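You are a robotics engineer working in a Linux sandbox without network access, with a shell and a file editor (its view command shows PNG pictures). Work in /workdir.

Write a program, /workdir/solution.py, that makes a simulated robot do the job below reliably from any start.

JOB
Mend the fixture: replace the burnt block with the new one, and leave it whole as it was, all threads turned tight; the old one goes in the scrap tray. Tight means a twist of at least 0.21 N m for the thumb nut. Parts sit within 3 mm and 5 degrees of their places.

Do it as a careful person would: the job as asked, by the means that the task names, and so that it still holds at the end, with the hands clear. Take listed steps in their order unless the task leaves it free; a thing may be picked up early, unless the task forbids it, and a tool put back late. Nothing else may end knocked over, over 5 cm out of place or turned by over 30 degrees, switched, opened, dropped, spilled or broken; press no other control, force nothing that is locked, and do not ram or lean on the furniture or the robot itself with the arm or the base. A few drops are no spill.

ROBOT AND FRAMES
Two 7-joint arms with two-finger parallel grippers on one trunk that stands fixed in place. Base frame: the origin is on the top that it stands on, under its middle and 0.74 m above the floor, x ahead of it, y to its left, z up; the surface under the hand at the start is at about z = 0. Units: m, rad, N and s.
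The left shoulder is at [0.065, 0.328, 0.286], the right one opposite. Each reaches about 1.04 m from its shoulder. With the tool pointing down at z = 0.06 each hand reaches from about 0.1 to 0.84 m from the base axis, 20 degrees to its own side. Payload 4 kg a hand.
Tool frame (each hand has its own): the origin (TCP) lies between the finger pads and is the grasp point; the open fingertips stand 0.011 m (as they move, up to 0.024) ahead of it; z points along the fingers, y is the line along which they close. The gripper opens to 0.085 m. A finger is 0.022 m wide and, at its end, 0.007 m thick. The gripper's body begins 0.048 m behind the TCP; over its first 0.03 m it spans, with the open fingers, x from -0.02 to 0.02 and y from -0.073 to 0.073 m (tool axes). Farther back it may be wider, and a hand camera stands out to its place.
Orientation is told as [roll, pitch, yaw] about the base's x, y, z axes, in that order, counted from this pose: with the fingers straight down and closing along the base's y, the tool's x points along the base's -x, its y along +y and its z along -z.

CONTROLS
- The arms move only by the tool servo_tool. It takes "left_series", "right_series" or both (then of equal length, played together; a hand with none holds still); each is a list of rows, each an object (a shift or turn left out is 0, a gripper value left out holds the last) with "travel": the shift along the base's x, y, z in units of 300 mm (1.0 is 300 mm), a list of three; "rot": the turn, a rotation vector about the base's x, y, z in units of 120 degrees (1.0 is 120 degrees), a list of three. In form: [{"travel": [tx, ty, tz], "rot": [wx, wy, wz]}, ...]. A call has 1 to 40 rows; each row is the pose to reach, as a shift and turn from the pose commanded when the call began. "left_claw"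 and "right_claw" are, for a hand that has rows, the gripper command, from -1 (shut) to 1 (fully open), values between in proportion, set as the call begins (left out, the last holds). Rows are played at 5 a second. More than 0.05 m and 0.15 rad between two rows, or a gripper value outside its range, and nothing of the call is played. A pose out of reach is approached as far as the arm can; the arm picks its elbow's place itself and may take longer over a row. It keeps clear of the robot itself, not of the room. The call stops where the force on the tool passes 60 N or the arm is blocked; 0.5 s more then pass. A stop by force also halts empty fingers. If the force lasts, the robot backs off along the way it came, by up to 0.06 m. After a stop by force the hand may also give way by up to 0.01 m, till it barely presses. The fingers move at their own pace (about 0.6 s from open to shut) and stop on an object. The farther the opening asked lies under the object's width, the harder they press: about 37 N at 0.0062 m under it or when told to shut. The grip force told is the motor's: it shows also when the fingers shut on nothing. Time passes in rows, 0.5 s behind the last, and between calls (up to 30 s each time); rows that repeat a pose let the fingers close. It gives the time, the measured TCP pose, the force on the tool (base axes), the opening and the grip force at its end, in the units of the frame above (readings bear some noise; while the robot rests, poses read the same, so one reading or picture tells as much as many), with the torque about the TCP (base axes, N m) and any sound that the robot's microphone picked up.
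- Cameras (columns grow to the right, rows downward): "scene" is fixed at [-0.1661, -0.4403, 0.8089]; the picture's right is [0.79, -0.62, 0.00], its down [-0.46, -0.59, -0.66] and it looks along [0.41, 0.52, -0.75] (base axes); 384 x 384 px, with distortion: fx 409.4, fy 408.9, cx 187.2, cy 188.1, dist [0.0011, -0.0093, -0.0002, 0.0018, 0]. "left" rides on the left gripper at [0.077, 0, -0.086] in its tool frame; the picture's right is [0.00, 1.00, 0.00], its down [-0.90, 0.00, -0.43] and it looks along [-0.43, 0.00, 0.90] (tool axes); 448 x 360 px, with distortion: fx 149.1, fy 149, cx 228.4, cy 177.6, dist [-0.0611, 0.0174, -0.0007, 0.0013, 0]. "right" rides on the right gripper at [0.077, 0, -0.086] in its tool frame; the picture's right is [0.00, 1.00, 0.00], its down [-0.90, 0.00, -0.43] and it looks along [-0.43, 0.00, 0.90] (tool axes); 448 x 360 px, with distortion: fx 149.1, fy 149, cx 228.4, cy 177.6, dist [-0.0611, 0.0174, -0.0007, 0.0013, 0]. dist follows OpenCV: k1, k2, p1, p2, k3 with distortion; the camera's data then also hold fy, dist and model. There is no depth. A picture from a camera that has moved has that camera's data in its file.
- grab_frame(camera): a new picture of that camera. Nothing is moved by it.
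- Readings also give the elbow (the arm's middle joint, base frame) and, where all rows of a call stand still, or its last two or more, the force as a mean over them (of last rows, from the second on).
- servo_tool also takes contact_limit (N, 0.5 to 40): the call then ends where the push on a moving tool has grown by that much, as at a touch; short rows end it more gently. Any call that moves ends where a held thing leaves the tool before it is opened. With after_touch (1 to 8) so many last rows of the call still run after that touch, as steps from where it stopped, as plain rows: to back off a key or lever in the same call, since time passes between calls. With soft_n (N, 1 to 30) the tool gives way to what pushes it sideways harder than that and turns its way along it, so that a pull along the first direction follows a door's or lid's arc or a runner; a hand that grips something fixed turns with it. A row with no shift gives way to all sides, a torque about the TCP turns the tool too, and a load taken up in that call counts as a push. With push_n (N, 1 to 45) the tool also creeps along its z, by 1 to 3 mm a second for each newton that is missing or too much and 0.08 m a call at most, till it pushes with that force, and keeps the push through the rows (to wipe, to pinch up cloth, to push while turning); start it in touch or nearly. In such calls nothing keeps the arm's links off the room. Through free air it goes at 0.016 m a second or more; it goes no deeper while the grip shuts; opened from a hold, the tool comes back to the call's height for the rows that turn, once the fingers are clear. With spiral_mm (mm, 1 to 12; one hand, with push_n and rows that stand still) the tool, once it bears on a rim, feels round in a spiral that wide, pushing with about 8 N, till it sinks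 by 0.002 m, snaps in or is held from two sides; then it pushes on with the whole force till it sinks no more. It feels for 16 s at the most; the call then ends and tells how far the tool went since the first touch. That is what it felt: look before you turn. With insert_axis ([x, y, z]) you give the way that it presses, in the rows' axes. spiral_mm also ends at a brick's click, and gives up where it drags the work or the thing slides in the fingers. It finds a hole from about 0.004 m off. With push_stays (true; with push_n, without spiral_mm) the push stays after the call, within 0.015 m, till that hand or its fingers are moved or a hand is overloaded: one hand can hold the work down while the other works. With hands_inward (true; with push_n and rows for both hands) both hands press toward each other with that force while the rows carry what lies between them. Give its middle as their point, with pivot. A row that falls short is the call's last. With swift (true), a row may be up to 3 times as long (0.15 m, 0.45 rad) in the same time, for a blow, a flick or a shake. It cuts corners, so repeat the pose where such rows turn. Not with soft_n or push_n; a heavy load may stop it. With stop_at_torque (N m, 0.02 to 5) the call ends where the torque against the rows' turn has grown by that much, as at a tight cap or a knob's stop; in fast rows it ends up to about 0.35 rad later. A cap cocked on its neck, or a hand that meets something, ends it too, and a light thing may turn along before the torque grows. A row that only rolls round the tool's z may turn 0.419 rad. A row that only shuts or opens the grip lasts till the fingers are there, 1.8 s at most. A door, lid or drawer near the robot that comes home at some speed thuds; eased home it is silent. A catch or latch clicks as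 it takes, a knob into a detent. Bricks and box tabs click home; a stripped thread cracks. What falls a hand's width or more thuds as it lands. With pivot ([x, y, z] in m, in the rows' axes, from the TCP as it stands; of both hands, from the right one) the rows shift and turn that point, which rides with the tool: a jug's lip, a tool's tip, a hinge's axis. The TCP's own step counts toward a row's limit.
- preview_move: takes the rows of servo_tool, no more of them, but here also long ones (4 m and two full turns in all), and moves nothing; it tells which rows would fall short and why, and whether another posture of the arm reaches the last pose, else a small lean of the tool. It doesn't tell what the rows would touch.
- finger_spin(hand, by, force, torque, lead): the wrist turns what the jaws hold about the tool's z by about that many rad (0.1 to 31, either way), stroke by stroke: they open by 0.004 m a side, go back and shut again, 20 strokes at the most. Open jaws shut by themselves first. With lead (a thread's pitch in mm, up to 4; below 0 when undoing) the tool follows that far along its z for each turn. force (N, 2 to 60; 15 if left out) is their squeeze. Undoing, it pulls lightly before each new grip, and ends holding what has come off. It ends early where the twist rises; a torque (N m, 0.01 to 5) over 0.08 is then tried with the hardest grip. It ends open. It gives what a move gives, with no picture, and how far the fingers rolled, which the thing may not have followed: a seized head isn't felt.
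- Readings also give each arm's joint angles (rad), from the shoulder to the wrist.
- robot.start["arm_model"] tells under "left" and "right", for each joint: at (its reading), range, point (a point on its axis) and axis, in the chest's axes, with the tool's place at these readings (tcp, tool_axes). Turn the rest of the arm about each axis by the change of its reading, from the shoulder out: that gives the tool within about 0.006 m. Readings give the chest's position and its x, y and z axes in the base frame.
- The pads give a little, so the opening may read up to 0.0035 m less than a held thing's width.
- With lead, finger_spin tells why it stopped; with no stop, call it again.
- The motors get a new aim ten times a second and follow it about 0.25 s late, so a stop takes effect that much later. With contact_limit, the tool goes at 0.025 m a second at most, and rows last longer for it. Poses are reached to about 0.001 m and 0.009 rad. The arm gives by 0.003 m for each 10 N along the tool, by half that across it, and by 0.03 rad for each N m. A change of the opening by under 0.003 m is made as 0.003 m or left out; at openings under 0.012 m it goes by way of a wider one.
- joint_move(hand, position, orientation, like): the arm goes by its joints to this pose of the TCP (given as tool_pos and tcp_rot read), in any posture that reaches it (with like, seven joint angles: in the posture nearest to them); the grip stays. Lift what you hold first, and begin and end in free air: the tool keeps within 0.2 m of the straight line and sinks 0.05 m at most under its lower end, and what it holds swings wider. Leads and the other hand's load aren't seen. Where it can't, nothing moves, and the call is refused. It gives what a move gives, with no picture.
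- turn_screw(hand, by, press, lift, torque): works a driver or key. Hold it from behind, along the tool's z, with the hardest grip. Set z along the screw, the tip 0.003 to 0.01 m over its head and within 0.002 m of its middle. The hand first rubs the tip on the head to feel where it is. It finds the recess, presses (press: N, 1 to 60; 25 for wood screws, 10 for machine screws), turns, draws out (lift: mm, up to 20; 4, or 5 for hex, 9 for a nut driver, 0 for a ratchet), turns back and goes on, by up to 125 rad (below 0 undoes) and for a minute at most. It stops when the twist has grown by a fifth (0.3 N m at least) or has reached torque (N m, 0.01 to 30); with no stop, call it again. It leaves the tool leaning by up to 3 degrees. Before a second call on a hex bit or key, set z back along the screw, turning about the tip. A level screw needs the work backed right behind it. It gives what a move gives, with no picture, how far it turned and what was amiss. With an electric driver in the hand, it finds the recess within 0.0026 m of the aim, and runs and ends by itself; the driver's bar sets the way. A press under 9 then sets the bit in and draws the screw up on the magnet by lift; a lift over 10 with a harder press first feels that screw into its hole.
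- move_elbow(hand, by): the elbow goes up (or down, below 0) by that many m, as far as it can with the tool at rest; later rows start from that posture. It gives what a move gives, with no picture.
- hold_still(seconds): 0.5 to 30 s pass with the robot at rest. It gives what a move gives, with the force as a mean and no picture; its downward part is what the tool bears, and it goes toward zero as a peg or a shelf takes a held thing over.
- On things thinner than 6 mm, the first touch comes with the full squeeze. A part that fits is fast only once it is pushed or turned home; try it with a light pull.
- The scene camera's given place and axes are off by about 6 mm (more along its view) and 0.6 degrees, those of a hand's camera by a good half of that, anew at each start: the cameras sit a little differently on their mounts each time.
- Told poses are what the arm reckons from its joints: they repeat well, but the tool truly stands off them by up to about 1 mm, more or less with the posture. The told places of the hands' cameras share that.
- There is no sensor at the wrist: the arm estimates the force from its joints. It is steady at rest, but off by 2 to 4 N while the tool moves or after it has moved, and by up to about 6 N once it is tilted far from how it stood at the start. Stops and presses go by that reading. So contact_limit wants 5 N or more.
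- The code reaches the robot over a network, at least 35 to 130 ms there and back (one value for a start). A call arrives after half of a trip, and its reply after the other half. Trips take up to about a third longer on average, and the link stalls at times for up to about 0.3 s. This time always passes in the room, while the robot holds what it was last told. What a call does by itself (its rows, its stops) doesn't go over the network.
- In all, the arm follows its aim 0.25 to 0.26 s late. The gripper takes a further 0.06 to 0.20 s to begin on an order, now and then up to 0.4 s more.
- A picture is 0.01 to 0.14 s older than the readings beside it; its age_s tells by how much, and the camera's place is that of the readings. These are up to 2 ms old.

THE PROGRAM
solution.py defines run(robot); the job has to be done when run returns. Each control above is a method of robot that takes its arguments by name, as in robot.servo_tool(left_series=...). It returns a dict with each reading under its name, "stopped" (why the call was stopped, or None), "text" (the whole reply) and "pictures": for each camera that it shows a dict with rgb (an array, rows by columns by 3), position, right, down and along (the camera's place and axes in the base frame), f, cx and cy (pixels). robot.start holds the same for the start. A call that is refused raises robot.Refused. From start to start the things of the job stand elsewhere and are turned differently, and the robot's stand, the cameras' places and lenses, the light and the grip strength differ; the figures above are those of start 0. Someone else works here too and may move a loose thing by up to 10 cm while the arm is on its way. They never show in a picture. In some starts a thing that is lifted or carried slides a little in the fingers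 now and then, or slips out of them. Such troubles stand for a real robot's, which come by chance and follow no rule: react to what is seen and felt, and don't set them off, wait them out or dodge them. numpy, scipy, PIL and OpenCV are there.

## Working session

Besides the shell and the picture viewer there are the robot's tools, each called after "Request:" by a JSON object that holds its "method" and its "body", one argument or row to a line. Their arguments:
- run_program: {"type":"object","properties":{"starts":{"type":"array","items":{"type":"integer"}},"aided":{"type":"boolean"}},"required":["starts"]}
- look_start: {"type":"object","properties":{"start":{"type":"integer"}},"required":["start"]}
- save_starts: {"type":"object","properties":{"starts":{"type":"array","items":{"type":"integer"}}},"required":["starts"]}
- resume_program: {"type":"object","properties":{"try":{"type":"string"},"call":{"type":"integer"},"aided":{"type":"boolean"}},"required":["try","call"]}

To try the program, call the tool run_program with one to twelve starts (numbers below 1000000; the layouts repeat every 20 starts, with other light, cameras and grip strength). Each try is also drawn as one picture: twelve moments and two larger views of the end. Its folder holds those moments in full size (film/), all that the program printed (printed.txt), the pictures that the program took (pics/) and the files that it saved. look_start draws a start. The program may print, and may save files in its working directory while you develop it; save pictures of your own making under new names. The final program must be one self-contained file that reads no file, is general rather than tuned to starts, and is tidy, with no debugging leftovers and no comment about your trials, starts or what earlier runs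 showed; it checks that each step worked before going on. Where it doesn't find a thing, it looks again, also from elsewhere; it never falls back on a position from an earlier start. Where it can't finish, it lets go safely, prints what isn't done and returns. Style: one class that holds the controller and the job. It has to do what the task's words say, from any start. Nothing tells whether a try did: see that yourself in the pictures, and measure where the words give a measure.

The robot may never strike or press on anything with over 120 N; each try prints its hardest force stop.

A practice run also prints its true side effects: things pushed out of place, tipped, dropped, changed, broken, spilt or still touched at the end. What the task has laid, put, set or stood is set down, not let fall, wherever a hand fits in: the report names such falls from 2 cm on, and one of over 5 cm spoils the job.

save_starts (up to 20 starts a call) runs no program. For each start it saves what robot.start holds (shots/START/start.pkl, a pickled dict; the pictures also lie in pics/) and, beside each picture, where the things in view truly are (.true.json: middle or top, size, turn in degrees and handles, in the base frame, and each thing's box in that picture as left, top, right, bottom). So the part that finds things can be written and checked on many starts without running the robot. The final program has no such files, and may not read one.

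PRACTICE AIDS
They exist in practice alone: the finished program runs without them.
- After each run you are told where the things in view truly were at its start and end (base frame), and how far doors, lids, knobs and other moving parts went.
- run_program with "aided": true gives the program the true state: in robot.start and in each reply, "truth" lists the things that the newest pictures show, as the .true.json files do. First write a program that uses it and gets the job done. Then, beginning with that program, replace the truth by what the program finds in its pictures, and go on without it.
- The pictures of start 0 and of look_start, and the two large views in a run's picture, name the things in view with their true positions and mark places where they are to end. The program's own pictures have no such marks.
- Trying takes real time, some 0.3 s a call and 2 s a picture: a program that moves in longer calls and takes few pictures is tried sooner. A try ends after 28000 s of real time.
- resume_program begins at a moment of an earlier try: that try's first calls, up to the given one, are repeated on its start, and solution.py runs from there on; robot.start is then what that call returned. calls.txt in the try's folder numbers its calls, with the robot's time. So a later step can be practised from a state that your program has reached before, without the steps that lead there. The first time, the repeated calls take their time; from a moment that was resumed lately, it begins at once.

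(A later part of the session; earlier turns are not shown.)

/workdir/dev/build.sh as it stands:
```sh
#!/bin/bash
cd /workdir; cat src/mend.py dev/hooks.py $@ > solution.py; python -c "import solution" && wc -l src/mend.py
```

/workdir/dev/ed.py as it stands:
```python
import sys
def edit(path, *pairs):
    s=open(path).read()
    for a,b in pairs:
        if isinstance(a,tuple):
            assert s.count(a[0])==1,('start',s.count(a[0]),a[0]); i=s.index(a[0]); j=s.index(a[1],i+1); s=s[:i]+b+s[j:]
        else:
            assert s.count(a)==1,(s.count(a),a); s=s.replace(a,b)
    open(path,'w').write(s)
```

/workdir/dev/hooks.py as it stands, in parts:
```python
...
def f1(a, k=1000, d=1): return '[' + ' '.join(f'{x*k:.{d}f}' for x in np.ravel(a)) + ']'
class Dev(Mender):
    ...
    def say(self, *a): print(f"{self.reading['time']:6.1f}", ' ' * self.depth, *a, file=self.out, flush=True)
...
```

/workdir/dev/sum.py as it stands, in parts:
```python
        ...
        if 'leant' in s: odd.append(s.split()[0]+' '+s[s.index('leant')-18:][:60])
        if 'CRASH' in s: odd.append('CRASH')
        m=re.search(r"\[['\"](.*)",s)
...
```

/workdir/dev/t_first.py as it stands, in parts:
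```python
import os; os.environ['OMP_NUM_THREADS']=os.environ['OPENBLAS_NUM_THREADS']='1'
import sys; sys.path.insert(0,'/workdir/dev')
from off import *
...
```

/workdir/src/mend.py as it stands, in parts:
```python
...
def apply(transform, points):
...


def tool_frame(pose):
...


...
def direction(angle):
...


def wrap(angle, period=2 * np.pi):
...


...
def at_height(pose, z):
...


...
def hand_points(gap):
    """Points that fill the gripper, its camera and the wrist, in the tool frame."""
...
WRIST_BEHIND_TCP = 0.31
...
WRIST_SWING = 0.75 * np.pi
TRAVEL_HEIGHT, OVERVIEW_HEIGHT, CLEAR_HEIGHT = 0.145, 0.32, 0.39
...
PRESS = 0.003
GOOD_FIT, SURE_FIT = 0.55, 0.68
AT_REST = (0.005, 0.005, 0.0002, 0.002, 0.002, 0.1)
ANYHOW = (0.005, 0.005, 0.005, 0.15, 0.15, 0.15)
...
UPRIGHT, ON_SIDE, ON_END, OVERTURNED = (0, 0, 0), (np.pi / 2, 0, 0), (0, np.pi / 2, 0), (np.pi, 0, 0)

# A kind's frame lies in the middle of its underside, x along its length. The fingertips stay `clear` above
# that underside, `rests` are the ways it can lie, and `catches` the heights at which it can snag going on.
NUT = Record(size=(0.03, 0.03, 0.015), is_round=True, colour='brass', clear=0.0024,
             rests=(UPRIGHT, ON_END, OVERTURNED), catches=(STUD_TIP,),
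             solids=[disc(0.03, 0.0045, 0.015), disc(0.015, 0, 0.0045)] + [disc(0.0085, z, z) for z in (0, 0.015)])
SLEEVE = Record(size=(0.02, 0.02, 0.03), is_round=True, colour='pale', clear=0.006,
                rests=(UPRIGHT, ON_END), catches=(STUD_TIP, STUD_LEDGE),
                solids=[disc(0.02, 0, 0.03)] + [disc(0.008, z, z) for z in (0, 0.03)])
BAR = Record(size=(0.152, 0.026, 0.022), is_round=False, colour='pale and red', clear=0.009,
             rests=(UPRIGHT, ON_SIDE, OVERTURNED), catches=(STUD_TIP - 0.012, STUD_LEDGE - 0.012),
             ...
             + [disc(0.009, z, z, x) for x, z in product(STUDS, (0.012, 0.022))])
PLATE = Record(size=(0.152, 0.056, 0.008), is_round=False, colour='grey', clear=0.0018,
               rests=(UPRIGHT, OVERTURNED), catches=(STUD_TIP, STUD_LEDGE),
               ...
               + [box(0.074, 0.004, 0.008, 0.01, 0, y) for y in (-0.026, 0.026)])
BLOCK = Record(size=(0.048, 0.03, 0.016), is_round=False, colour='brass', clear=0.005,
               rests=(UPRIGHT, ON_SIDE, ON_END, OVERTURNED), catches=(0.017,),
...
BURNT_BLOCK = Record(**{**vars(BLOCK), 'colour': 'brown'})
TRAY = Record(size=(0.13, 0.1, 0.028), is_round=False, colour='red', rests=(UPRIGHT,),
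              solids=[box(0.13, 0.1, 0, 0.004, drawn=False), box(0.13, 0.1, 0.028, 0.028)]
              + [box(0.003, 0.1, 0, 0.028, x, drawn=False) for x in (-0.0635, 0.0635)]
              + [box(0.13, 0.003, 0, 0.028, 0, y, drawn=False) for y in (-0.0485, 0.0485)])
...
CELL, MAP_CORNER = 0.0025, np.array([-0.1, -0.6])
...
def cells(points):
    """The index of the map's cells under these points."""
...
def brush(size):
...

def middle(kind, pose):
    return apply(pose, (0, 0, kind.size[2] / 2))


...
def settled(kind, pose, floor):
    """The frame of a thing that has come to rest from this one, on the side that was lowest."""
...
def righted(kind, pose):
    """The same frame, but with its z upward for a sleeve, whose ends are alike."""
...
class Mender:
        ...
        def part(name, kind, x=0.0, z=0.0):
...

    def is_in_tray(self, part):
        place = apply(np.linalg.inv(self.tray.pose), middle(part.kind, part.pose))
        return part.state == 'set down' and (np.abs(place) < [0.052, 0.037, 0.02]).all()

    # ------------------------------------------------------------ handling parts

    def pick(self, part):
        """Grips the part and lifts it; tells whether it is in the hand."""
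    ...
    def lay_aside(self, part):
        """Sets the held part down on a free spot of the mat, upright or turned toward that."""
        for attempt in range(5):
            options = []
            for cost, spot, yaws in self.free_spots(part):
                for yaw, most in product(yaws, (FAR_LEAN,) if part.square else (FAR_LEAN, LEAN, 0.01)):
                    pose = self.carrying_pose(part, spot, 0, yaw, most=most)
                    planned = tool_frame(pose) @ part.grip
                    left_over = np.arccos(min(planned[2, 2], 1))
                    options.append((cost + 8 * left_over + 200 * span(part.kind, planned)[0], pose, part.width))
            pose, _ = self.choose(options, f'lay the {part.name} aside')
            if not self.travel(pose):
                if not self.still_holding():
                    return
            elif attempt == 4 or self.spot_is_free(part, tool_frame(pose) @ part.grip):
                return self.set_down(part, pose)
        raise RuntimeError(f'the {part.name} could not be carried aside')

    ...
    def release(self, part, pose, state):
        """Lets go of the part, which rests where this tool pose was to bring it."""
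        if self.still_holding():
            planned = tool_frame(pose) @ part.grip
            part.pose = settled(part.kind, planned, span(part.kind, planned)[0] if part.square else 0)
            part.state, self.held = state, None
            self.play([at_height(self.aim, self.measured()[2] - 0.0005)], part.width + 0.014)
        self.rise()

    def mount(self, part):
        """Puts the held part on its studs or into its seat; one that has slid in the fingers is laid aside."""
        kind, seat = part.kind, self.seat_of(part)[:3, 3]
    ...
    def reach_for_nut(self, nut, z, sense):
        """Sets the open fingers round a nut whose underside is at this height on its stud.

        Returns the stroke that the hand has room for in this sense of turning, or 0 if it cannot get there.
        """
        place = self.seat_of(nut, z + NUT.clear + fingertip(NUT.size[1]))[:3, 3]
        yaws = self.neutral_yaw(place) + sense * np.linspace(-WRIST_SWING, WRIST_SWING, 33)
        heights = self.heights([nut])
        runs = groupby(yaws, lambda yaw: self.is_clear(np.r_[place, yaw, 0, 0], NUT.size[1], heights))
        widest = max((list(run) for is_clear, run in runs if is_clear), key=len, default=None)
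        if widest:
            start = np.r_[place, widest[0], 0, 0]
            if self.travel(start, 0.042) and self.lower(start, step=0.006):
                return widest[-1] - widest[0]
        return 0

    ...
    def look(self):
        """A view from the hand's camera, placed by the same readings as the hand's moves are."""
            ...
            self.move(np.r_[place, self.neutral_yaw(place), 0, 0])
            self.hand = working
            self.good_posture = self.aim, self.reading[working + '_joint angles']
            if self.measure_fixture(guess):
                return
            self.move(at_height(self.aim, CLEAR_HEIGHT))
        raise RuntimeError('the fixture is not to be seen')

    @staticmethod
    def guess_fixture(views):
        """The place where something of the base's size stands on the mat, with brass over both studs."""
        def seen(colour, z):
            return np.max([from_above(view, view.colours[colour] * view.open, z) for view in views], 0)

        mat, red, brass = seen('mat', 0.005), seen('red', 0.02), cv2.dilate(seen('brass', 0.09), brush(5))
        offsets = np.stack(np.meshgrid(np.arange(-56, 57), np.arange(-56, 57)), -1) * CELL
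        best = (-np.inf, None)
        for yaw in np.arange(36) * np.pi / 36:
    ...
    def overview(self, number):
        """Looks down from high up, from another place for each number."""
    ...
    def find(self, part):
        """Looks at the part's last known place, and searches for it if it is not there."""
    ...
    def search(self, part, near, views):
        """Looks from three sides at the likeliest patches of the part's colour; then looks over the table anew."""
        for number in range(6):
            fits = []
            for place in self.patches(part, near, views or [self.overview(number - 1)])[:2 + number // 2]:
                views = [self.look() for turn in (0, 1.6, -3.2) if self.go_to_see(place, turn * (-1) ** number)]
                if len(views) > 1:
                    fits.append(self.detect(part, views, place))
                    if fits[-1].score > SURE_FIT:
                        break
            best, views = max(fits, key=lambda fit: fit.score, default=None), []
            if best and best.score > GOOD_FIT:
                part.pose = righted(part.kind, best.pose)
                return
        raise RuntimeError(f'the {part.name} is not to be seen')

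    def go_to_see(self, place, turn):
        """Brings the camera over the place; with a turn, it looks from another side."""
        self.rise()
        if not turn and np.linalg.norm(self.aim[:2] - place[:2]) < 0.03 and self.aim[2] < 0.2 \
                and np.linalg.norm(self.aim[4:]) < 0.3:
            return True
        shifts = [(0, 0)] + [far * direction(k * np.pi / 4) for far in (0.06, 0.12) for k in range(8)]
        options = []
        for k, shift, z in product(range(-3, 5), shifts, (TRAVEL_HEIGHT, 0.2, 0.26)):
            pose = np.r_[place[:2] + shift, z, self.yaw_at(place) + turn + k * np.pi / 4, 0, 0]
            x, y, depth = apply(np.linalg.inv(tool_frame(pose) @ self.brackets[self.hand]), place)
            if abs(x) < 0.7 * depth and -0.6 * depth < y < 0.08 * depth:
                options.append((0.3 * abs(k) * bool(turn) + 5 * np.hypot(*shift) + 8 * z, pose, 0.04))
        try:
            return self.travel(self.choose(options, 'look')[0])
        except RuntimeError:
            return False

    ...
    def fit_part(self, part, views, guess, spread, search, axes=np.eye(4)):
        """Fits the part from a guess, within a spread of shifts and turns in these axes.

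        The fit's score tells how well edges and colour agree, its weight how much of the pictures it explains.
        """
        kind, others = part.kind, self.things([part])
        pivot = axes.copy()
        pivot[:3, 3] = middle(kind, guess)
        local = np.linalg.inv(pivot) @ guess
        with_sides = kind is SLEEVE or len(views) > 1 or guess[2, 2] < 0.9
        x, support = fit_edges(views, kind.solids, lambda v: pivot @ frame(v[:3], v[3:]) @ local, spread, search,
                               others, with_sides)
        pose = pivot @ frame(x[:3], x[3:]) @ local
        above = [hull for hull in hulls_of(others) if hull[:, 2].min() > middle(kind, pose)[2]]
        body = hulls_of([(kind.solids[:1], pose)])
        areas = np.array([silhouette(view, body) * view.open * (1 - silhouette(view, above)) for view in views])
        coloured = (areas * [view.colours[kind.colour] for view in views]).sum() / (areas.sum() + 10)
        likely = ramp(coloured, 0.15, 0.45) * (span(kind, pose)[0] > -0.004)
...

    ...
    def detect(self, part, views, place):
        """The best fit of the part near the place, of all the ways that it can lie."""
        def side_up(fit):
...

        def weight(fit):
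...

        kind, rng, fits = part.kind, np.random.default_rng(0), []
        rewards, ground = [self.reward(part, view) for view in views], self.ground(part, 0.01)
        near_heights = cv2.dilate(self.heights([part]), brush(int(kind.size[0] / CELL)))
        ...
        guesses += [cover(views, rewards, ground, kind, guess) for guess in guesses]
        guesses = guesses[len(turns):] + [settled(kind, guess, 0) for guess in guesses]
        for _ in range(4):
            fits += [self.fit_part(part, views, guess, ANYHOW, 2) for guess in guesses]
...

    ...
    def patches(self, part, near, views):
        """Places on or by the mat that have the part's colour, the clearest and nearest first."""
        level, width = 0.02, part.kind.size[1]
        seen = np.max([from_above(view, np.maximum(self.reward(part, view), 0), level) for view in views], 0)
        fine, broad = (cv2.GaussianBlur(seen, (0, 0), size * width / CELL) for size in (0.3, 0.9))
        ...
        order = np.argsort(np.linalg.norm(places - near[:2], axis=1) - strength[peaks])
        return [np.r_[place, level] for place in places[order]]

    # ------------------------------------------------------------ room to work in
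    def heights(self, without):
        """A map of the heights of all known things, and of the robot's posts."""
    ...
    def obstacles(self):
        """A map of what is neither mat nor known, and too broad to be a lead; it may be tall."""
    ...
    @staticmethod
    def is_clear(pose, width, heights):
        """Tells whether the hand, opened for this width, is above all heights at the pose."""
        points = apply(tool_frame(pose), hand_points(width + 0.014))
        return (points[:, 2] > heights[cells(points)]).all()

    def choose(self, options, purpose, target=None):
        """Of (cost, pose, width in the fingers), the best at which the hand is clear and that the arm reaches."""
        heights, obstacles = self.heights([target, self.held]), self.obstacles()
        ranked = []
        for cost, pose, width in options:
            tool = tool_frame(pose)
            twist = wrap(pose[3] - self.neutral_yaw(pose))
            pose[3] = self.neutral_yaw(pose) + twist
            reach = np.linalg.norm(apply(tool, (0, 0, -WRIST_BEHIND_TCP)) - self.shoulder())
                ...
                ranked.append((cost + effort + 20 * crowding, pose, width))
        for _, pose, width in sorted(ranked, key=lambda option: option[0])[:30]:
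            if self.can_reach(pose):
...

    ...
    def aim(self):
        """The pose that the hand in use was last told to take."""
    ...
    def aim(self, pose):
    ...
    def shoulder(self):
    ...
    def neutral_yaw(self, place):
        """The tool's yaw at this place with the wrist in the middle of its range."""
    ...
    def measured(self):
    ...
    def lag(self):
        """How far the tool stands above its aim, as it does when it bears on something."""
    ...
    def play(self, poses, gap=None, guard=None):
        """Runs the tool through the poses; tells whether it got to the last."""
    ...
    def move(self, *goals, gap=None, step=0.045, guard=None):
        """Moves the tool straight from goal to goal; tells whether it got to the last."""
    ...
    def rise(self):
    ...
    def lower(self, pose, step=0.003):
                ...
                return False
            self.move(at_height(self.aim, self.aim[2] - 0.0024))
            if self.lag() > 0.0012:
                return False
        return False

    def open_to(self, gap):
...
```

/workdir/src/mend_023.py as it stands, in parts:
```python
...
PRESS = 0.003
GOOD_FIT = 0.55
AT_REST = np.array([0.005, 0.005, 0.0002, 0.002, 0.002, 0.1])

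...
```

View /tmp/m.png

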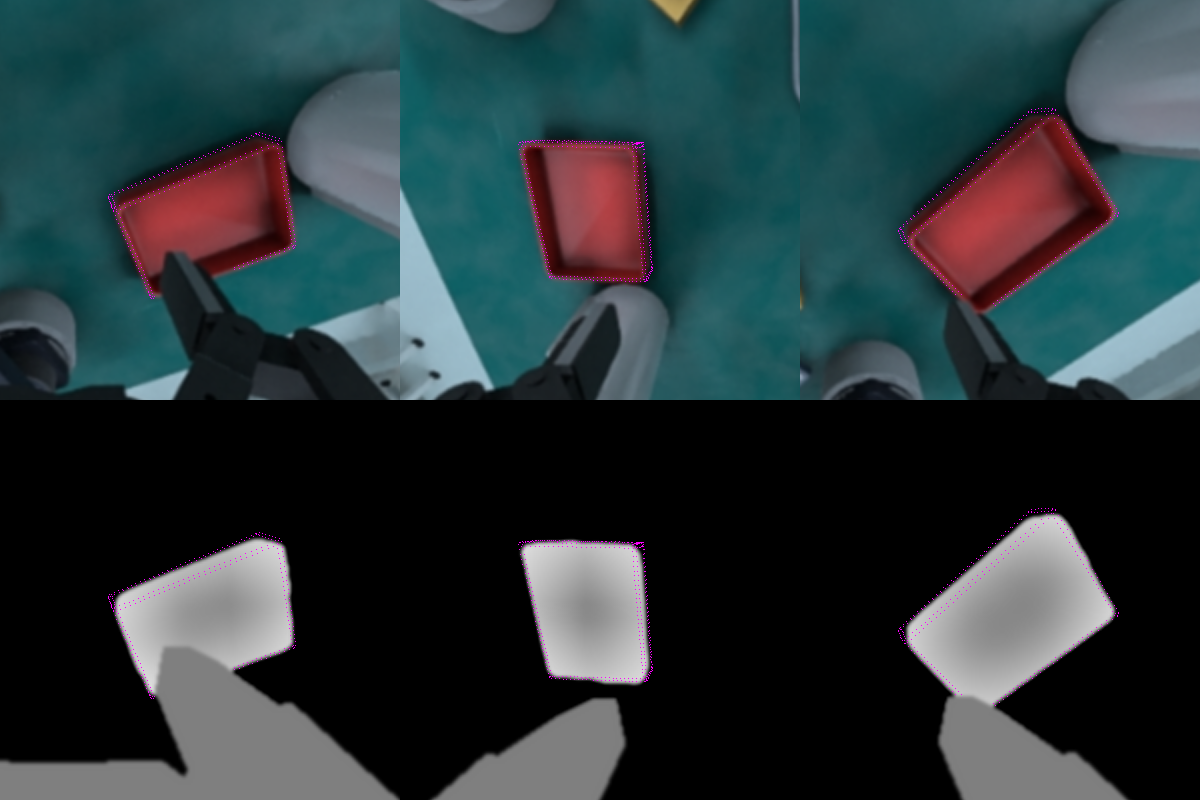

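```bash
cd /workdir; cat > /tmp/e.py <<'EOF'
import sys; sys.path.insert(0,'/workdir/dev')
from ed import edit
edit('/workdir/src/mend.py',
("""        guesses = guesses[len(turns):] + [settled(kind, guess, 0) for guess in guesses]
""","""        fits = [self.fit_part(part, views, settled(kind, guess, 0), AT_REST, 3) for guess in guesses]
"""),
("        kind, rng, fits = part.kind, np.random.default_rng(0), []\n","        kind, rng = part.kind, np.random.default_rng(0)\n"),
("with_sides = kind is SLEEVE or len(views) > 1 or guess[2, 2] < 0.9","with_sides = kind is SLEEVE or kind is not TRAY and len(views) > 1 or guess[2, 2] < 0.9"),
("                    if fits[-1].score > SURE_FIT:\n","                    if fits[-1].score > (SURE_FIT if part.kind is SLEEVE else GOOD_FIT):\n"),
('''        """Places on or by the mat that have the part's colour, the clearest and nearest first."""
''','''        """Places of the part's colour with an open way from the fixture, the clearest and nearest first."""
        def has_open_way(place):
            way = np.linspace(self.fixture[:2, 3], place, int(np.linalg.norm(place - self.fixture[:2, 3]) / CELL))
            blocked = obstacles[cells(way)] * (np.linalg.norm(way - place, axis=1) > width * (part.pose is None))
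            return blocked.sum() * CELL < 0.05

'''),
("        level, width = 0.02, part.kind.size[1]\n","        level, width, obstacles = 0.02, part.kind.size[1], self.obstacles()\n"),
("        return [np.r_[place, level] for place in places[order]]\n","        return [np.r_[place, level] for place in places[order] if has_open_way(place)]\n"),
("""        options = []
        for k, shift, z in product(range(-3, 5), shifts, (TRAVEL_HEIGHT, 0.2, 0.26)):""","""        options, obstacles = [], self.obstacles()
        for k, shift, z in product(range(-3, 5), shifts, (TRAVEL_HEIGHT, 0.2, 0.26)):"""),
("            if abs(x) < 0.7 * depth and -0.6 * depth < y < 0.08 * depth:\n","            if abs(x) < 0.7 * depth and -0.6 * depth < y < 0.08 * depth and crowding(pose, 0.04, obstacles) < 0.1:\n"),
(("""    @staticmethod
    def is_clear(pose, width, heights):""","    def choose("),""),
("self.is_clear(np.r_[place, yaw, 0, 0], NUT.size[1], heights)","is_clear(np.r_[place, yaw, 0, 0], NUT.size[1], heights)"),
("widest = max((list(run) for is_clear, run in runs if is_clear), key=len, default=None)","widest = max((list(run) for has_room, run in runs if has_room), key=len, default=None)"),
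(("        ranked = []\n        for cost, pose, width in options:","        for _, pose, width in sorted(ranked"),
"""        round_studs = np.maximum(heights, cv2.dilate(heights * (np.abs(heights - 0.065) < 0.03), brush(27)))
        ranked = []
        for cost, pose, width in options:
            tool, lean = tool_frame(pose), np.hypot(*pose[4:])
            twist = wrap(pose[3] - self.neutral_yaw(pose))
            pose[3] = self.neutral_yaw(pose) + twist
            reach = np.linalg.norm(apply(tool, (0, 0, -WRIST_BEHIND_TCP)) - self.shoulder())
            if (abs(twist) < WRIST_SWING + 0.1 - 0.9 * lean and 0.25 < reach < 0.73
                    and is_clear(pose, width, round_studs if lean > 0.3 else heights)):
                outward = -tool[:2, 2] @ direction(self.neutral_yaw(pose))
                effort = 0.1 * abs(twist) + 0.1 * abs(pose[3] - self.aim[3]) + 3 * max(0, outward - 0.45)
                ranked.append((cost + effort + 20 * crowding(pose, width, obstacles), pose, width))
"""),
("""def middle(kind, pose):""",'''def is_clear(pose, width, heights):
    """Tells whether the hand, opened for this width, is above all heights at the pose."""
    points = apply(tool_frame(pose), hand_points(width + 0.014))
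    return (points[:, 2] > heights[cells(points)]).all()


def crowding(pose, width, obstacles):
    """The share of the hand that is low over obstacles at the pose."""
    points = apply(tool_frame(pose), hand_points(width + 0.014))
    return np.mean(obstacles[cells(points)] * (points[:, 2] < 0.27))


def middle(kind, pose):'''),
("""            self.play([at_height(self.aim, self.measured()[2] - 0.0005)], part.width + 0.014)
        self.rise()
""","""            self.play([at_height(self.aim, self.measured()[2] - 0.0005)], part.width + 0.014)
            if np.hypot(*pose[4:]) > 0.1:
                self.move(np.r_[apply(tool_frame(self.aim), (0, 0, -0.035)), self.aim[3:]], step=0.008)
        self.rise()
"""),
("""            self.move(at_height(self.aim, self.aim[2] - 0.0024))
            if self.lag() > 0.0012:
                return False
""","""            self.move(at_height(self.aim, self.aim[2] - 0.0024))
            if self.lag() > 0.0012 or np.hypot(*(self.measured() - self.aim)[4:]) > 0.015:
                return False
"""),
)
EOF
python /tmp/e.py; cd dev; python t_first.py; python t_det.py
```

```text
25_start12  tray 0.84 e0.2 y-0 up1.00 3s | 25_start12  new  0.75 e0.0 y0 up1.00 6s | 25_start3   tray 0.86 e0.7 y-0 up1.00 2s
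25_start3   new  0.78 e0.0 y0 up1.00 6s | 26_start10  tray 0.79 e3.5 y-0 up1.00 2s | 26_start10  new  0.68 e0.0 y-0 up1.00 6s
26_start11  tray 0.66 e1.2 y1 up1.00 3s | 26_start11  new  0.72 e0.0 y-0 up1.00 6s | 26_start12  tray 0.85 e1.0 y-1 up1.00 2s
26_start12  tray 0.81 e0.9 y-1 up1.00 2s | 26_start12  tray 0.76 e0.8 y-1 up1.00 2s | 26_start12  new  0.72 e0.0 y0 up1.00 6s
26_start13  tray 0.81 e0.9 y-0 up1.00 2s | 26_start13  new  0.61 e0.0 y0 up1.00 6s | 26_start14  tray 0.74 e0.4 y0 up1.00 2s
26_start14  new  0.64 e0.0 y-0 up1.00 6s | 26_start14  new  0.00 e211.0 y-51 up-0.00 4s | 26_start17  tray 0.73 e4.2 y-0 up1.00 2s
26_start17  new  0.66 e0.0 y-0 up1.00 5s | 26_start18  tray 0.83 e0.4 y-0 up1.00 3s | 26_start18  new  0.77 e0.0 y-0 up1.00 6s
26_start19  tray 0.82 e1.8 y0 up1.00 2s | 26_start19  new  0.73 e0.0 y-0 up1.00 5s | 26_start4   tray 0.76 e3.4 y0 up1.00 2s
26_start4   new  0.78 e0.0 y0 up1.00 6s | 26_start6   tray 0.76 e2.0 y1 up1.00 2s | 26_start6   new  0.62 e0.0 y-0 up1.00 6s
26_start6   new  0.00 e349.6 y-71 up-0.00 6s | 26_start7   tray 0.71 e2.5 y-0 up1.00 2s | 26_start7   new  0.74 e0.0 y0 up1.00 5s
26_start8   tray 0.75 e0.6 y0 up1.00 2s | 26_start8   new  0.77 e0.0 y-0 up1.00 5s
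BAD 10 sleeve z 9 t 90 0.83 e3.2 t77 y0      rank 0/12  3s
BAD 12 bar    z13 t 90 0.44 e80.4 t76 y-12   rank 1/7  5s
BAD 22 bar    z11 t180 0.27 e77.0 t90 y-81   rank 0/5  5s
BAD 55 plate  z65 t 55 0.22 e26.9 t175 y19   rank 0/3  3s
BAD 57 block  z15 t 90 0.66 e5.8 t106 y0     rank 0/1  5s
BAD 61 bar    z26 t147 0.65 e1.6 t165 y-0    rank 0/5  5s
64 of 70 ranks [0, 0, 0, 0, 0, 0, 0, 0, 0, 0, 0, 0, 1, 0, 0, 0, 0, 0, 0, 0, 0, 0, 0, 0, 0, 0, 0, 0, 0, 0, 0, 0, 0, 0, 0, 0, 0, 0, 0, 0, 0, 0, 0, 0, 0, 0, 1, 0, 0, 0, 0, 0, 1, 0, 0, 0, 0, 0, 0, 0, 0, 0, 0, 0, 0, 0, 0, 0, 0, 0]
bridge bar [0.27, 0.44, 0.65, 0.69, 0.7, 0.72, 0.74, 0.76, 0.8, 0.86]
burnt block [0.59, 0.6, 0.64, 0.66, 0.71]
nest plate [0.22, 0.72, 0.73, 0.74, 0.75, 0.75, 0.79, 0.83, 0.87]
new block [0.58, 0.61, 0.65, 0.68, 0.71, 0.76]
sleeve [0.65, 0.73, 0.74, 0.74, 0.74, 0.76, 0.78, 0.82, 0.83, 0.84, 0.84, 0.88, 0.89, 0.9, 0.94, 0.94, 0.94, 0.95, 0.97]
thumb nut [0.59, 0.6, 0.61, 0.63, 0.63, 0.67, 0.68, 0.69, 0.75, 0.75, 0.75, 0.77, 0.77, 0.77, 0.77, 0.78, 0.79, 0.79, 0.79, 0.8, 0.85]
neg []
```

```bash
cd /workdir; cat > /tmp/e.py <<'EOF'
import sys; sys.path.insert(0,'/workdir/dev')
from ed import edit
edit('/workdir/src/mend.py',
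(("        for number in range(6):\n            fits = []","        raise RuntimeError(f'the {part.name} is not to be seen')"),
"""        for number in range(6):
            for place in self.patches(part, near, views or [self.overview(number - 1)])[:2 + number // 2]:
                views = [self.look() for turn in (0, 1.6, -3.2) if self.go_to_see(place, turn * (-1) ** number)]
                fit = self.detect(part, views, place) if len(views) > 1 else None
                if fit and fit.score > part.kind.sure - 0.03 * number:
                    part.pose = righted(part.kind, fit.pose)
                    return
            views = []
"""),
("GOOD_FIT, SURE_FIT = 0.55, 0.68\n","GOOD_FIT = 0.55\n"),
("""# A kind's frame lies in the middle of its underside, x along its length. The fingertips stay `clear` above
# that underside, `rests` are the ways it can lie, and `catches` the heights at which it can snag going on.
""","""# A kind's frame lies in the middle of its underside, x along its length. The fingertips stay `clear` above
# that underside, `rests` are the ways it can lie, `catches` the heights at which it can snag going on,
# and `sure` is the score at which a search accepts it.
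"""),
("colour='brass', clear=0.0024,","colour='brass', sure=0.57, clear=0.0024,"),
("colour='pale', clear=0.006,","colour='pale', sure=0.7, clear=0.006,"),
("colour='pale and red', clear=0.009,","colour='pale and red', sure=0.62, clear=0.009,"),
("colour='grey', clear=0.0018,","colour='grey', sure=0.62, clear=0.0018,"),
("colour='brass', clear=0.005,","colour='brass', sure=0.52, clear=0.005,"),
("colour='red', rests=(UPRIGHT,),","colour='red', sure=0.58, rests=(UPRIGHT,),"),
('''    def is_in_tray(self, part):
        place = apply(np.linalg.inv(self.tray.pose), middle(part.kind, part.pose))
        return part.state == 'set down' and (np.abs(place) < [0.052, 0.037, 0.02]).all()
''','''    def is_in_tray(self, part):
        if part.state != 'set down':
            return False
        self.find(self.tray)
        place = apply(np.linalg.inv(self.tray.pose), middle(part.kind, part.pose))
        return (np.abs(place) < [0.052, 0.037, 0.02]).all()
'''),
)
EOF
python /tmp/e.py; cat > dev/x_slip.py <<'EOF'

# ---- experiment: let go of some parts on the way, to exercise the recovery
class Slip(Dev):
    def run(self):
        self.rng = np.random.default_rng(int(self.reading['right_tool_pos'][0] * 1e5) + int(self.robot.start['pictures']['scene']['f'] * 100) + 7)
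        self.when = set(self.rng.choice(14, 3, replace=False).tolist()); self.carry = -1; self.armed = False
        super().run()
    def bring(self, *a):
        self.carry += 1; self.armed = self.carry in self.when
        return super().bring(*a)
    def travel(self, pose, gap=None):
        if self.held and self.armed:
            self.armed = False; share = self.rng.uniform(0, 1); p = self.held
            route = self.route(pose); way = route[int(share * (len(route) - 1))]
            self.move(*route[:int(share * (len(route) - 1)) + 1])
            self.open_to(p.width + 0.008); self.open_to(p.width - 0.0075)
            self.say('SLIP', p.name, 'at', f1(self.aim[:3]))
        return super().travel(pose, gap)
Dev = Slip
EOF
sed -i "s/if 'CRASH' in s: odd.append('CRASH')/if 'CRASH' in s: odd.append('CRASH')\n        if 'SLIP' in s: odd.append(' '.join(s.split()[:4]))\n        if '60 N' in s or 'blocked' in s: odd.append(s.split()[0]+' HIT')\n        if 'DETECT' in s and float(s.split()[0])>130: odd.append(re.sub(r'place .* E ','',s).replace('DETECT ',''))/" dev/sum.py; dev/build.sh dev/x_slip.py
```

```text
1331 src/mend.py
```

Request:
{"method": "run_program", "body": {
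  "starts": [13,0,1,2,5,9,15,16],
  "aided": true
}}

```text
start 13: the program ran to its end; ended at 554 s after 304 calls; force stops 2, the hardest at 65 N; side effects: none; picture: runs/027_start13/film.png
truly, at the start (base frame, m): new block middle [0.201, 0.025, 0.013], turned 158.0 degrees; nest plate middle [0.155, 0.18, 0.033], turned -90.0 degrees; bridge bar middle [0.155, 0.18, 0.065], turned -90.0 degrees; white sleeve middle [0.155, 0.24, 0.051], turned -90.0 degrees; white sleeve middle [0.155, 0.12, 0.051], turned -90.0 degrees; thumb nut middle [0.155, 0.24, 0.083], turned -90.0 degrees; thumb nut middle [0.155, 0.12, 0.083], turned -90.0 degrees; scrap tray top [0.095, -0.15, 0.004], turned -93.0 degrees; fixture leaflet middle [0.438, 0.185, 0.133], turned -86.0 degrees
truly, at the end (base frame, m): new block middle [0.201, 0.025, 0.013], turned 158.0 degrees; nest plate middle [0.178, 0.081, 0.019], turned -124.0 degrees; bridge bar middle [0.28, -0.12, 0.011], turned -45.0 degrees; white sleeve middle [0.24, 0.06, 0.015], turned -90.0 degrees; white sleeve middle [0.239, 0.1, 0.015], turned -89.0 degrees; thumb nut middle [0.179, -0.04, 0.008], turned 167.0 degrees; thumb nut middle [0.02, 0.18, 0.008], turned 146.0 degrees; burnt block middle [0.155, 0.18, 0.025], turned -90.0 degrees; scrap tray top [0.095, -0.15, 0.004], turned -93.0 degrees; scrap tray middle [0.095, -0.15, 0.014], turned -93.0 degrees; fixture leaflet middle [0.438, 0.185, 0.133], turned -86.0 degrees
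Stopped: there is no room to grip the nest plate. Not done: take off a nest plate; put the burnt block in the tray; fit a new block; fit a nest plate; fit a sleeve; fit a sleeve; fit a bridge bar; fit a thumb nut; fit a thumb nut; check the finished job

start 0: the program ran to its end; ended at 489 s after 291 calls; force stops 0; side effects: none; picture: runs/027_start0/film.png
truly, at the start (base frame, m): new block middle [0.192, -0.017, 0.013], turned 38.0 degrees; nest plate middle [0.205, 0.13, 0.033], turned -90.0 degrees; bridge bar middle [0.205, 0.13, 0.065], turned -90.0 degrees; white sleeve middle [0.205, 0.19, 0.051], turned -90.0 degrees; white sleeve middle [0.205, 0.07, 0.051], turned -90.0 degrees; thumb nut middle [0.205, 0.19, 0.083], turned -90.0 degrees; thumb nut middle [0.205, 0.07, 0.083], turned -90.0 degrees; burnt block middle [0.205, 0.13, 0.025], turned -90.0 degrees; scrap tray top [0.145, -0.2, 0.004], turned -93.0 degrees; fixture leaflet middle [0.5, 0.174, 0.133], turned -84.0 degrees; scrap tray middle [0.145, -0.2, 0.014], turned -93.0 degrees
truly, at the end (base frame, m): new block middle [0.192, -0.017, 0.013], turned 38.0 degrees; nest plate middle [0.205, 0.13, 0.033], turned -90.0 degrees; bridge bar middle [0.205, 0.13, 0.065], turned -90.0 degrees; white sleeve middle [0.205, 0.19, 0.051], turned -90.0 degrees; white sleeve middle [0.205, 0.07, 0.051], turned -90.0 degrees; thumb nut middle [0.27, -0.02, 0.008], turned 52.0 degrees; thumb nut middle [0.217, -0.08, 0.014], turned 46.0 degrees; scrap tray top [0.145, -0.2, 0.004], turned -93.0 degrees; scrap tray middle [0.145, -0.2, 0.014], turned -93.0 degrees; fixture leaflet middle [0.5, 0.174, 0.133], turned -84.0 degrees
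solution.py:628: RuntimeWarning: invalid value encountered in arccos
  askew = np.arccos(min(up[2], 1))
Stopped: the thumb nut could not be brought to its place. Not done: take off a thumb nut; take off a bridge bar; take off a sleeve; take off a sleeve; take off a nest plate; put the burnt block in the tray; fit a new block; fit a nest plate; fit a sleeve; fit a sleeve; fit a bridge bar; fit a thumb nut; fit a thumb nut; check the finished job

start 1: the program ran to its end; ended at 924 s after 623 calls; force stops 0; side effects: none; picture: runs/027_start1/film.png
truly, at the start (base frame, m): new block middle [0.068, 0.102, 0.013], turned 130.0 degrees; nest plate middle [0.205, 0.23, 0.033], turned -90.0 degrees; bridge bar middle [0.205, 0.23, 0.065], turned -90.0 degrees; white sleeve middle [0.205, 0.29, 0.051], turned -90.0 degrees; thumb nut middle [0.205, 0.29, 0.083], turned -90.0 degrees; thumb nut middle [0.205, 0.17, 0.083], turned -90.0 degrees; scrap tray top [0.145, -0.1, 0.004], turned -93.0 degrees; fixture leaflet middle [0.442, 0.327, 0.133], turned -79.0 degrees; scrap tray middle [0.145, -0.1, 0.014], turned -93.0 degrees
truly, at the end (base frame, m): new block middle [0.205, 0.23, 0.025], turned 90.0 degrees; nest plate middle [0.206, 0.23, 0.033], turned -90.0 degrees; bridge bar middle [0.205, 0.23, 0.065], turned -90.0 degrees; thumb nut middle [0.17, 0.07, 0.008], turned 113.0 degrees; thumb nut middle [0.301, 0.039, 0.008], turned 148.0 degrees; burnt block middle [0.146, -0.083, 0.017], turned -108.0 degrees; scrap tray top [0.145, -0.1, 0.004], turned -93.0 degrees; scrap tray middle [0.145, -0.1, 0.014], turned -93.0 degrees; fixture leaflet middle [0.442, 0.327, 0.133], turned -79.0 degrees
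Stopped: the thumb nut could not be brought to its place. Not done: fit a thumb nut; fit a thumb nut; check the finished job

start 2: the program ran to its end; ended at 1204 s after 668 calls; force stops 0; side effects: none; picture: runs/027_start2/film.png
truly, at the start (base frame, m): new block middle [0.071, 0.093, 0.013], turned 64.0 degrees; nest plate middle [0.205, 0.13, 0.033], turned -90.0 degrees; bridge bar middle [0.205, 0.13, 0.065], turned -90.0 degrees; white sleeve middle [0.205, 0.19, 0.051], turned -90.0 degrees; white sleeve middle [0.205, 0.07, 0.051], turned -90.0 degrees; thumb nut middle [0.205, 0.19, 0.083], turned -90.0 degrees; thumb nut middle [0.205, 0.07, 0.083], turned -90.0 degrees; scrap tray top [0.137, -0.08, 0.004], turned -98.0 degrees; fixture leaflet middle [0.471, 0.171, 0.133], turned -78.0 degrees; scrap tray middle [0.137, -0.08, 0.014], turned -98.0 degrees
truly, at the end (base frame, m): new block middle [0.205, 0.13, 0.025], turned 90.0 degrees; nest plate middle [0.205, 0.13, 0.033], turned -90.0 degrees; bridge bar middle [0.206, 0.131, 0.065], turned -90.0 degrees; white sleeve middle [0.205, 0.19, 0.051], turned -56.0 degrees; thumb nut middle [0.205, 0.19, 0.083], turned 88.0 degrees; thumb nut middle [0.205, 0.07, 0.083], turned 105.0 degrees; burnt block middle [0.137, -0.078, 0.017], turned -106.0 degrees; scrap tray top [0.137, -0.08, 0.004], turned -98.0 degrees; scrap tray middle [0.137, -0.08, 0.014], turned -98.0 degrees

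start 5: the program ran to its end; ended at 1167 s after 678 calls; force stops 0; side effects: none; picture: runs/027_start5/film.png
truly, at the start (base frame, m): new block middle [0.236, 0.169, 0.013], turned 52.0 degrees; nest plate middle [0.155, 0.13, 0.033], turned -90.0 degrees; bridge bar middle [0.155, 0.13, 0.065], turned -90.0 degrees; white sleeve middle [0.155, 0.19, 0.051], turned -90.0 degrees; white sleeve middle [0.155, 0.07, 0.051], turned -90.0 degrees; thumb nut middle [0.155, 0.19, 0.083], turned -90.0 degrees; thumb nut middle [0.155, 0.07, 0.083], turned -90.0 degrees; scrap tray top [0.189, -0.132, 0.004], turned -176.0 degrees; fixture leaflet middle [0.423, 0.082, 0.133], turned -81.0 degrees; scrap tray middle [0.189, -0.132, 0.014], turned -176.0 degrees
truly, at the end (base frame, m): new block middle [0.155, 0.13, 0.025], turned 90.0 degrees; nest plate middle [0.156, 0.13, 0.033], turned -90.0 degrees; bridge bar middle [0.155, 0.13, 0.065], turned -90.0 degrees; white sleeve middle [0.155, 0.19, 0.051], turned -113.0 degrees; white sleeve middle [0.155, 0.07, 0.051], turned -84.0 degrees; thumb nut middle [0.155, 0.19, 0.083], turned 135.0 degrees; thumb nut middle [0.155, 0.07, 0.083], turned -24.0 degrees; burnt block middle [0.208, -0.128, 0.017], turned -117.0 degrees; scrap tray top [0.189, -0.132, 0.004], turned -176.0 degrees; scrap tray middle [0.189, -0.132, 0.014], turned -176.0 degrees; fixture leaflet middle [0.423, 0.082, 0.133], turned -81.0 degrees

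start 9: the program ran to its end; ended at 1120 s after 604 calls; force stops 0; side effects: none; picture: runs/027_start9/film.png
truly, at the start (base frame, m): new block middle [0.073, 0.101, 0.013], turned -60.0 degrees; nest plate middle [0.205, 0.13, 0.033], turned -90.0 degrees; bridge bar middle [0.205, 0.13, 0.065], turned -90.0 degrees; white sleeve middle [0.205, 0.19, 0.051], turned -90.0 degrees; white sleeve middle [0.205, 0.07, 0.051], turned -90.0 degrees; thumb nut middle [0.205, 0.19, 0.083], turned -90.0 degrees; thumb nut middle [0.205, 0.07, 0.083], turned -90.0 degrees; scrap tray top [0.26, -0.077, 0.004], turned 121.0 degrees; fixture leaflet middle [0.477, 0.247, 0.133], turned -77.0 degrees; scrap tray middle [0.26, -0.077, 0.014], turned 121.0 degrees
truly, at the end (base frame, m): new block middle [0.205, 0.13, 0.025], turned -90.0 degrees; nest plate middle [0.205, 0.131, 0.033], turned -90.0 degrees; bridge bar middle [0.206, 0.131, 0.065], turned -90.0 degrees; thumb nut middle [0.205, 0.19, 0.083], turned 80.0 degrees; thumb nut middle [0.205, 0.07, 0.083], turned 20.0 degrees; burnt block middle [0.26, -0.076, 0.017], turned -119.0 degrees; scrap tray top [0.26, -0.077, 0.004], turned 121.0 degrees; scrap tray middle [0.26, -0.077, 0.014], turned 121.0 degrees

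start 15: the program ran to its end; ended at 1169 s after 664 calls; force stops 0; side effects: none; picture: runs/027_start15/film.png
truly, at the start (base frame, m): new block middle [0.305, 0.113, 0.013], turned 67.0 degrees; nest plate middle [0.205, 0.08, 0.033], turned -90.0 degrees; bridge bar middle [0.205, 0.08, 0.065], turned -90.0 degrees; white sleeve middle [0.205, 0.14, 0.051], turned -90.0 degrees; white sleeve middle [0.205, 0.02, 0.051], turned -90.0 degrees; thumb nut middle [0.205, 0.14, 0.083], turned -90.0 degrees; thumb nut middle [0.205, 0.02, 0.083], turned -90.0 degrees; burnt block middle [0.205, 0.08, 0.025], turned -90.0 degrees; scrap tray top [0.243, -0.159, 0.004], turned -26.0 degrees; fixture leaflet middle [0.474, 0.168, 0.133], turned -82.0 degrees; scrap tray middle [0.243, -0.159, 0.014], turned -26.0 degrees
truly, at the end (base frame, m): new block middle [0.205, 0.08, 0.025], turned 90.0 degrees; nest plate middle [0.205, 0.08, 0.033], turned -90.0 degrees; bridge bar middle [0.205, 0.08, 0.065], turned -90.0 degrees; thumb nut middle [0.205, 0.14, 0.083], turned 36.0 degrees; thumb nut middle [0.205, 0.02, 0.083], turned 52.0 degrees; burnt block middle [0.244, -0.156, 0.017], turned -136.0 degrees; scrap tray top [0.243, -0.159, 0.004], turned -26.0 degrees; scrap tray middle [0.243, -0.159, 0.014], turned -26.0 degrees

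start 16: the program ran to its end; ended at 1134 s after 620 calls; force stops 0; side effects: none; picture: runs/027_start16/film.png
truly, at the start (base frame, m): new block middle [0.268, -0.123, 0.013], turned -134.0 degrees; nest plate middle [0.205, 0.13, 0.033], turned -90.0 degrees; bridge bar middle [0.205, 0.13, 0.065], turned -90.0 degrees; white sleeve middle [0.205, 0.19, 0.051], turned -90.0 degrees; white sleeve middle [0.205, 0.07, 0.051], turned -90.0 degrees; thumb nut middle [0.205, 0.19, 0.083], turned -90.0 degrees; thumb nut middle [0.205, 0.07, 0.083], turned -90.0 degrees; burnt block middle [0.205, 0.13, 0.025], turned -90.0 degrees; scrap tray top [0.145, -0.2, 0.004], turned -93.0 degrees; fixture leaflet middle [0.47, 0.225, 0.133], turned -78.0 degrees; scrap tray middle [0.145, -0.2, 0.014], turned -93.0 degrees
truly, at the end (base frame, m): new block middle [0.205, 0.13, 0.025], turned -90.0 degrees; nest plate middle [0.205, 0.13, 0.033], turned -90.0 degrees; bridge bar middle [0.205, 0.13, 0.065], turned -90.0 degrees; white sleeve middle [0.205, 0.071, 0.051], turned -56.0 degrees; thumb nut middle [0.205, 0.19, 0.083], turned 32.0 degrees; thumb nut middle [0.205, 0.07, 0.083], turned 26.0 degrees; burnt block middle [0.148, -0.197, 0.017], turned -117.0 degrees; scrap tray top [0.145, -0.2, 0.004], turned -93.0 degrees; scrap tray middle [0.145, -0.2, 0.014], turned -93.0 degrees
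```

```bash
cd /workdir; python dev/sum.py 027 | grep -v FIXTURE | cut -c1-900
```

```text
== 027_start0 solution.py:628: RuntimeWarning: invalid value encountered in arccos
  askew = np.arccos(min(up[2], 1))
Stoppe | 488.8  END real 624
   mounts  | spins  | picks 15 overviews 3
   odd: 317.1 heard: thud']; 318.1 SLIP thumb nut; 335.1 thumb nut 0.65 [-0.3 -0.9 -0.1] yaw -0.0 tilt 12/165; 418.7 thumb nut 0.67 [-1.6 1.0 0.1] yaw 0.0 tilt 87/90; 429.8 grasp; 429.8 pick; 435.5 grasp; 435.5 pick; 441.1 grasp; 441.1 pick; 446.8 grasp; 446.8 pick; 452.5 grasp; 452.5 pick; 458.2 grasp; 458.2 pick; 463.9 grasp; 463.9 pick; 469.6 grasp; 469.6 pick; 475.3 grasp; 475.3 pick; 481.0 grasp; 481.0 pick; 486.7 grasp; 486.7 pick
== 027_start1 Stopped: the thumb nut could not be brought to its place. Not done: fit a thumb nut; fit a thumb nut; check th | 923.9  END real 1034
   mounts block:0 plate:0 plate:1 sleeve:0 sleeve:0 bar:0 nut:0 | spins  | picks 28 overviews 9
   odd: 536.2 heard: thud']; 537.4 SLIP nest plate; 540.8 sits_true; 552.7 nest plate 0.00 [-263.5 180.2 -18.6] yaw -75.3 tilt 13/16; 568.0 nest plate 0.28 [124.2 80.1 9.9] yaw -1.7 tilt 19/16; 584.6 nest plate 0.86 [-0.4 0.6 0.0] yaw 0.3 tilt 17/16; 758.3 heard: thud']; 759.3 SLIP thumb nut; 761.9 sits_true; 770.8 thumb nut 0.00 [24.8 69.4 7.2] yaw 0.0 tilt 90/0; 785.1 thumb nut 0.00 [23.0 242.1 7.2] yaw 0.0 tilt 90/0; 789.9 REACH; 791.0 REACH; 795.4 REACH; 799.6 REACH; 803.6 REACH; 813.2 thumb nut 0.83 [0.3 0.5 -0.5] yaw 0.0 tilt 0/0; 824.2 grasp; 824.2 pick; 832.2 grasp; 832.2 pick; 840.1 grasp; 840.1 pick; 848.0 grasp; 848.0 pick; 856.0 grasp; 856.0 pick; 863.9 grasp; 863.9 pick; 871.9 grasp; 871.9 pick; 879.8 grasp; 879.8 pick; 887.7 grasp; 887.7 pick; 895.7 grasp; 895.7 pick; 904.8 grasp; 904.8 pick; 912.7 grasp; 912.7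 pick; 921.7 grasp; 921.7 pick
== 027_start13 Stopped: there is no room to grip the nest plate. Not done: take off a nest plate; put the burnt block in the  | 554.3  END real 635
   mounts  | spins  | picks 7 overviews 4
   odd: 478.0 SLIP nest plate; 496.1 nest plate 0.23 [203.9 -102.8 -2.7] yaw 38.0 tilt 7/4; 503.0 HIT; 505.4 HIT; 536.5 nest plate 0.00 [-82.7 -303.0 -14.0] yaw 17.3 tilt 0/4; 549.2 nest plate 0.70 [0.9 0.3 -1.7] yaw 0.7 tilt 0/4
== 027_start15  | 1169.3  END real 1333
   mounts block:0 plate:0 plate:0 sleeve:0 sleeve:0 bar:1 nut:0 nut:0 | spins 4.992T 0.628T 5.62T 0.192T | picks 21 overviews 3
   odd: 328.9 SLIP bridge bar; 337.9 grasp; 337.9 pick; 347.2 bridge bar 0.77 place [105.0 32.5 20.0] at [103.9 84.5 11.1] up [0.00 -0.00 -1.00] no truth; 397.7 bridge bar 0.75 [0.1 1.0 1.0] yaw -0.2 tilt 0/177; 448.2 bridge bar 0.76 [-0.2 -0.1 0.1] yaw 0.4 tilt 0/180; 498.6 bridge bar 0.78 [1.9 -0.9 6.9] yaw -0.3 tilt 14/13; 600.5 heard: thud']; 601.7 SLIP nest plate; 703.2 heard: thud']; 704.3 SLIP nest plate; 706.8 sits_true; 715.0 nest plate 0.77 [0.3 0.1 0.1] yaw 0.4 tilt 0/0
== 027_start16  | 1133.8  END real 1326
   mounts block:0 plate:0 sleeve:0 sleeve:0 sleeve:0 sleeve:0 bar:0 nut:0 nut:0 | spins 4.974T 0.349T 4.992T 0.192T | picks 17 overviews 6
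   odd: 210.6 SLIP thumb nut; 233.2 thumb nut 0.84 [-0.3 0.3 0.1] yaw 0.0 tilt 0/0; 605.0 SLIP sleeve at; 607.5 sits_true; 616.5 sleeve 0.45 [-130.1 -67.7 10.8] yaw 0.0 tilt 12/0; 627.7 sleeve 0.51 [-298.5 -134.2 -6.0] yaw -0.0 tilt 85/0; 647.3 sleeve 0.60 [-295.4 -131.6 -0.2] yaw -0.0 tilt 69/0; 661.7 sleeve 0.52 [124.1 -150.1 1.9] yaw 0.0 tilt 68/0; 677.5 sleeve 0.95 [0.3 0.4 0.1] yaw 0.0 tilt 0/0; 728.0 heard: thud']; 729.1 SLIP sleeve at; 731.8 sits_true; 741.0 sleeve 0.97 [-0.7 0.3 0.1] yaw -0.0 tilt 0/0
== 027_start2  | 1203.7  END real 1419
   mounts block:0 block:0 plate:0 sleeve:1 sleeve:1 bar:1 nut:0 nut:0 nut:0 | spins 4.992T 0.559T 5.411T 0.035T | picks 17 overviews 6
   odd: 411.4 SLIP nest plate; 434.1 nest plate 0.00 [-176.8 -383.8 -28.0] yaw 79.1 tilt 0/0; 446.9 nest plate 0.00 [17.6 -672.9 -28.0] yaw -90.0 tilt 0/0; 469.4 nest plate 0.22 [-178.9 -451.5 -27.3] yaw -71.9 tilt 4/0; 483.1 nest plate 0.26 [231.0 -151.6 -10.2] yaw 8.5 tilt 6/0; 499.0 nest plate 0.00 [-1.0 -662.1 -28.0] yaw -86.2 tilt 0/0; 514.2 nest plate 0.00 [224.9 -156.9 -19.6] yaw -80.4 tilt 19/0; 528.5 nest plate 0.00 [-87.6 -177.5 -28.0] yaw 61.4 tilt 0/0; 544.5 nest plate 0.09 [312.6 -186.0 41.7] yaw -77.3 tilt 12/0; 557.0 nest plate 0.16 [1.7 -707.1 -22.1] yaw 2.6 tilt 8/0; 570.0 nest plate 0.68 [0.5 -0.3 -0.1] yaw -0.1 tilt 0/0; 647.0 heard: thud']; 647.9 SLIP new block; 650.9 sits_true; 665.4 new block 0.59 [0.8 0.4 -0.5] yaw 0.0 tilt 0/0; 860.3 heard: thud']; 861.7 SLIP thumb nut; 864.2 sits_true; 872.9 thumb nut 0.76 [0.4 0.2 -0.4] yaw -0.0 tilt 0/0
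== 027_start5  | 1166.7  END real 1307
   mounts block:0 plate:0 sleeve:0 sleeve:0 sleeve:0 bar:0 nut:0 nut:0 | spins 4.992T 0.559T 5.166T 0.035T | picks 19 overviews 3
   odd: 336.4 heard: thud']; 337.7 SLIP thumb nut; 357.8 thumb nut 0.78 [0.5 -0.2 -0.4] yaw 0.0 tilt 0/180; 494.9 heard: thud']; 495.9 SLIP sleeve at; 495.9 spot_is_free; 517.2 sleeve 0.47 [-148.8 71.2 12.3] yaw 0.0 tilt 7/0; 527.5 sleeve 0.97 [-0.1 -0.4 0.0] yaw 0.0 tilt 0/0; 727.7 SLIP sleeve at; 728.6 sits_true
== 027_start9  | 1120.3  END real 1258
   mounts block:0 plate:0 sleeve:0 sleeve:1 sleeve:2 bar:0 nut:1 nut:0 | spins 4.992T 0.384T 4.974T 0.017T | picks 19 overviews 3
   odd: 376.4 SLIP sleeve at; 392.1 sleeve 0.40 [-172.0 -49.9 -40.9] yaw -0.0 tilt 90/0; 402.2 sleeve 0.90 [-1.4 0.7 0.0] yaw -0.0 tilt 0/0; 471.2 heard: thud']; 473.3 SLIP nest plate; 488.5 nest plate 0.79 [-0.2 0.9 0.4] yaw -0.2 tilt 0/0; 557.3 grasp; 557.3 pick; 567.9 new block 0.67 [-1.4 0.2 -0.5] yaw 0.4 tilt 0/0; 655.9 SLIP sleeve at; 657.0 sits_true; 953.3 pick
```

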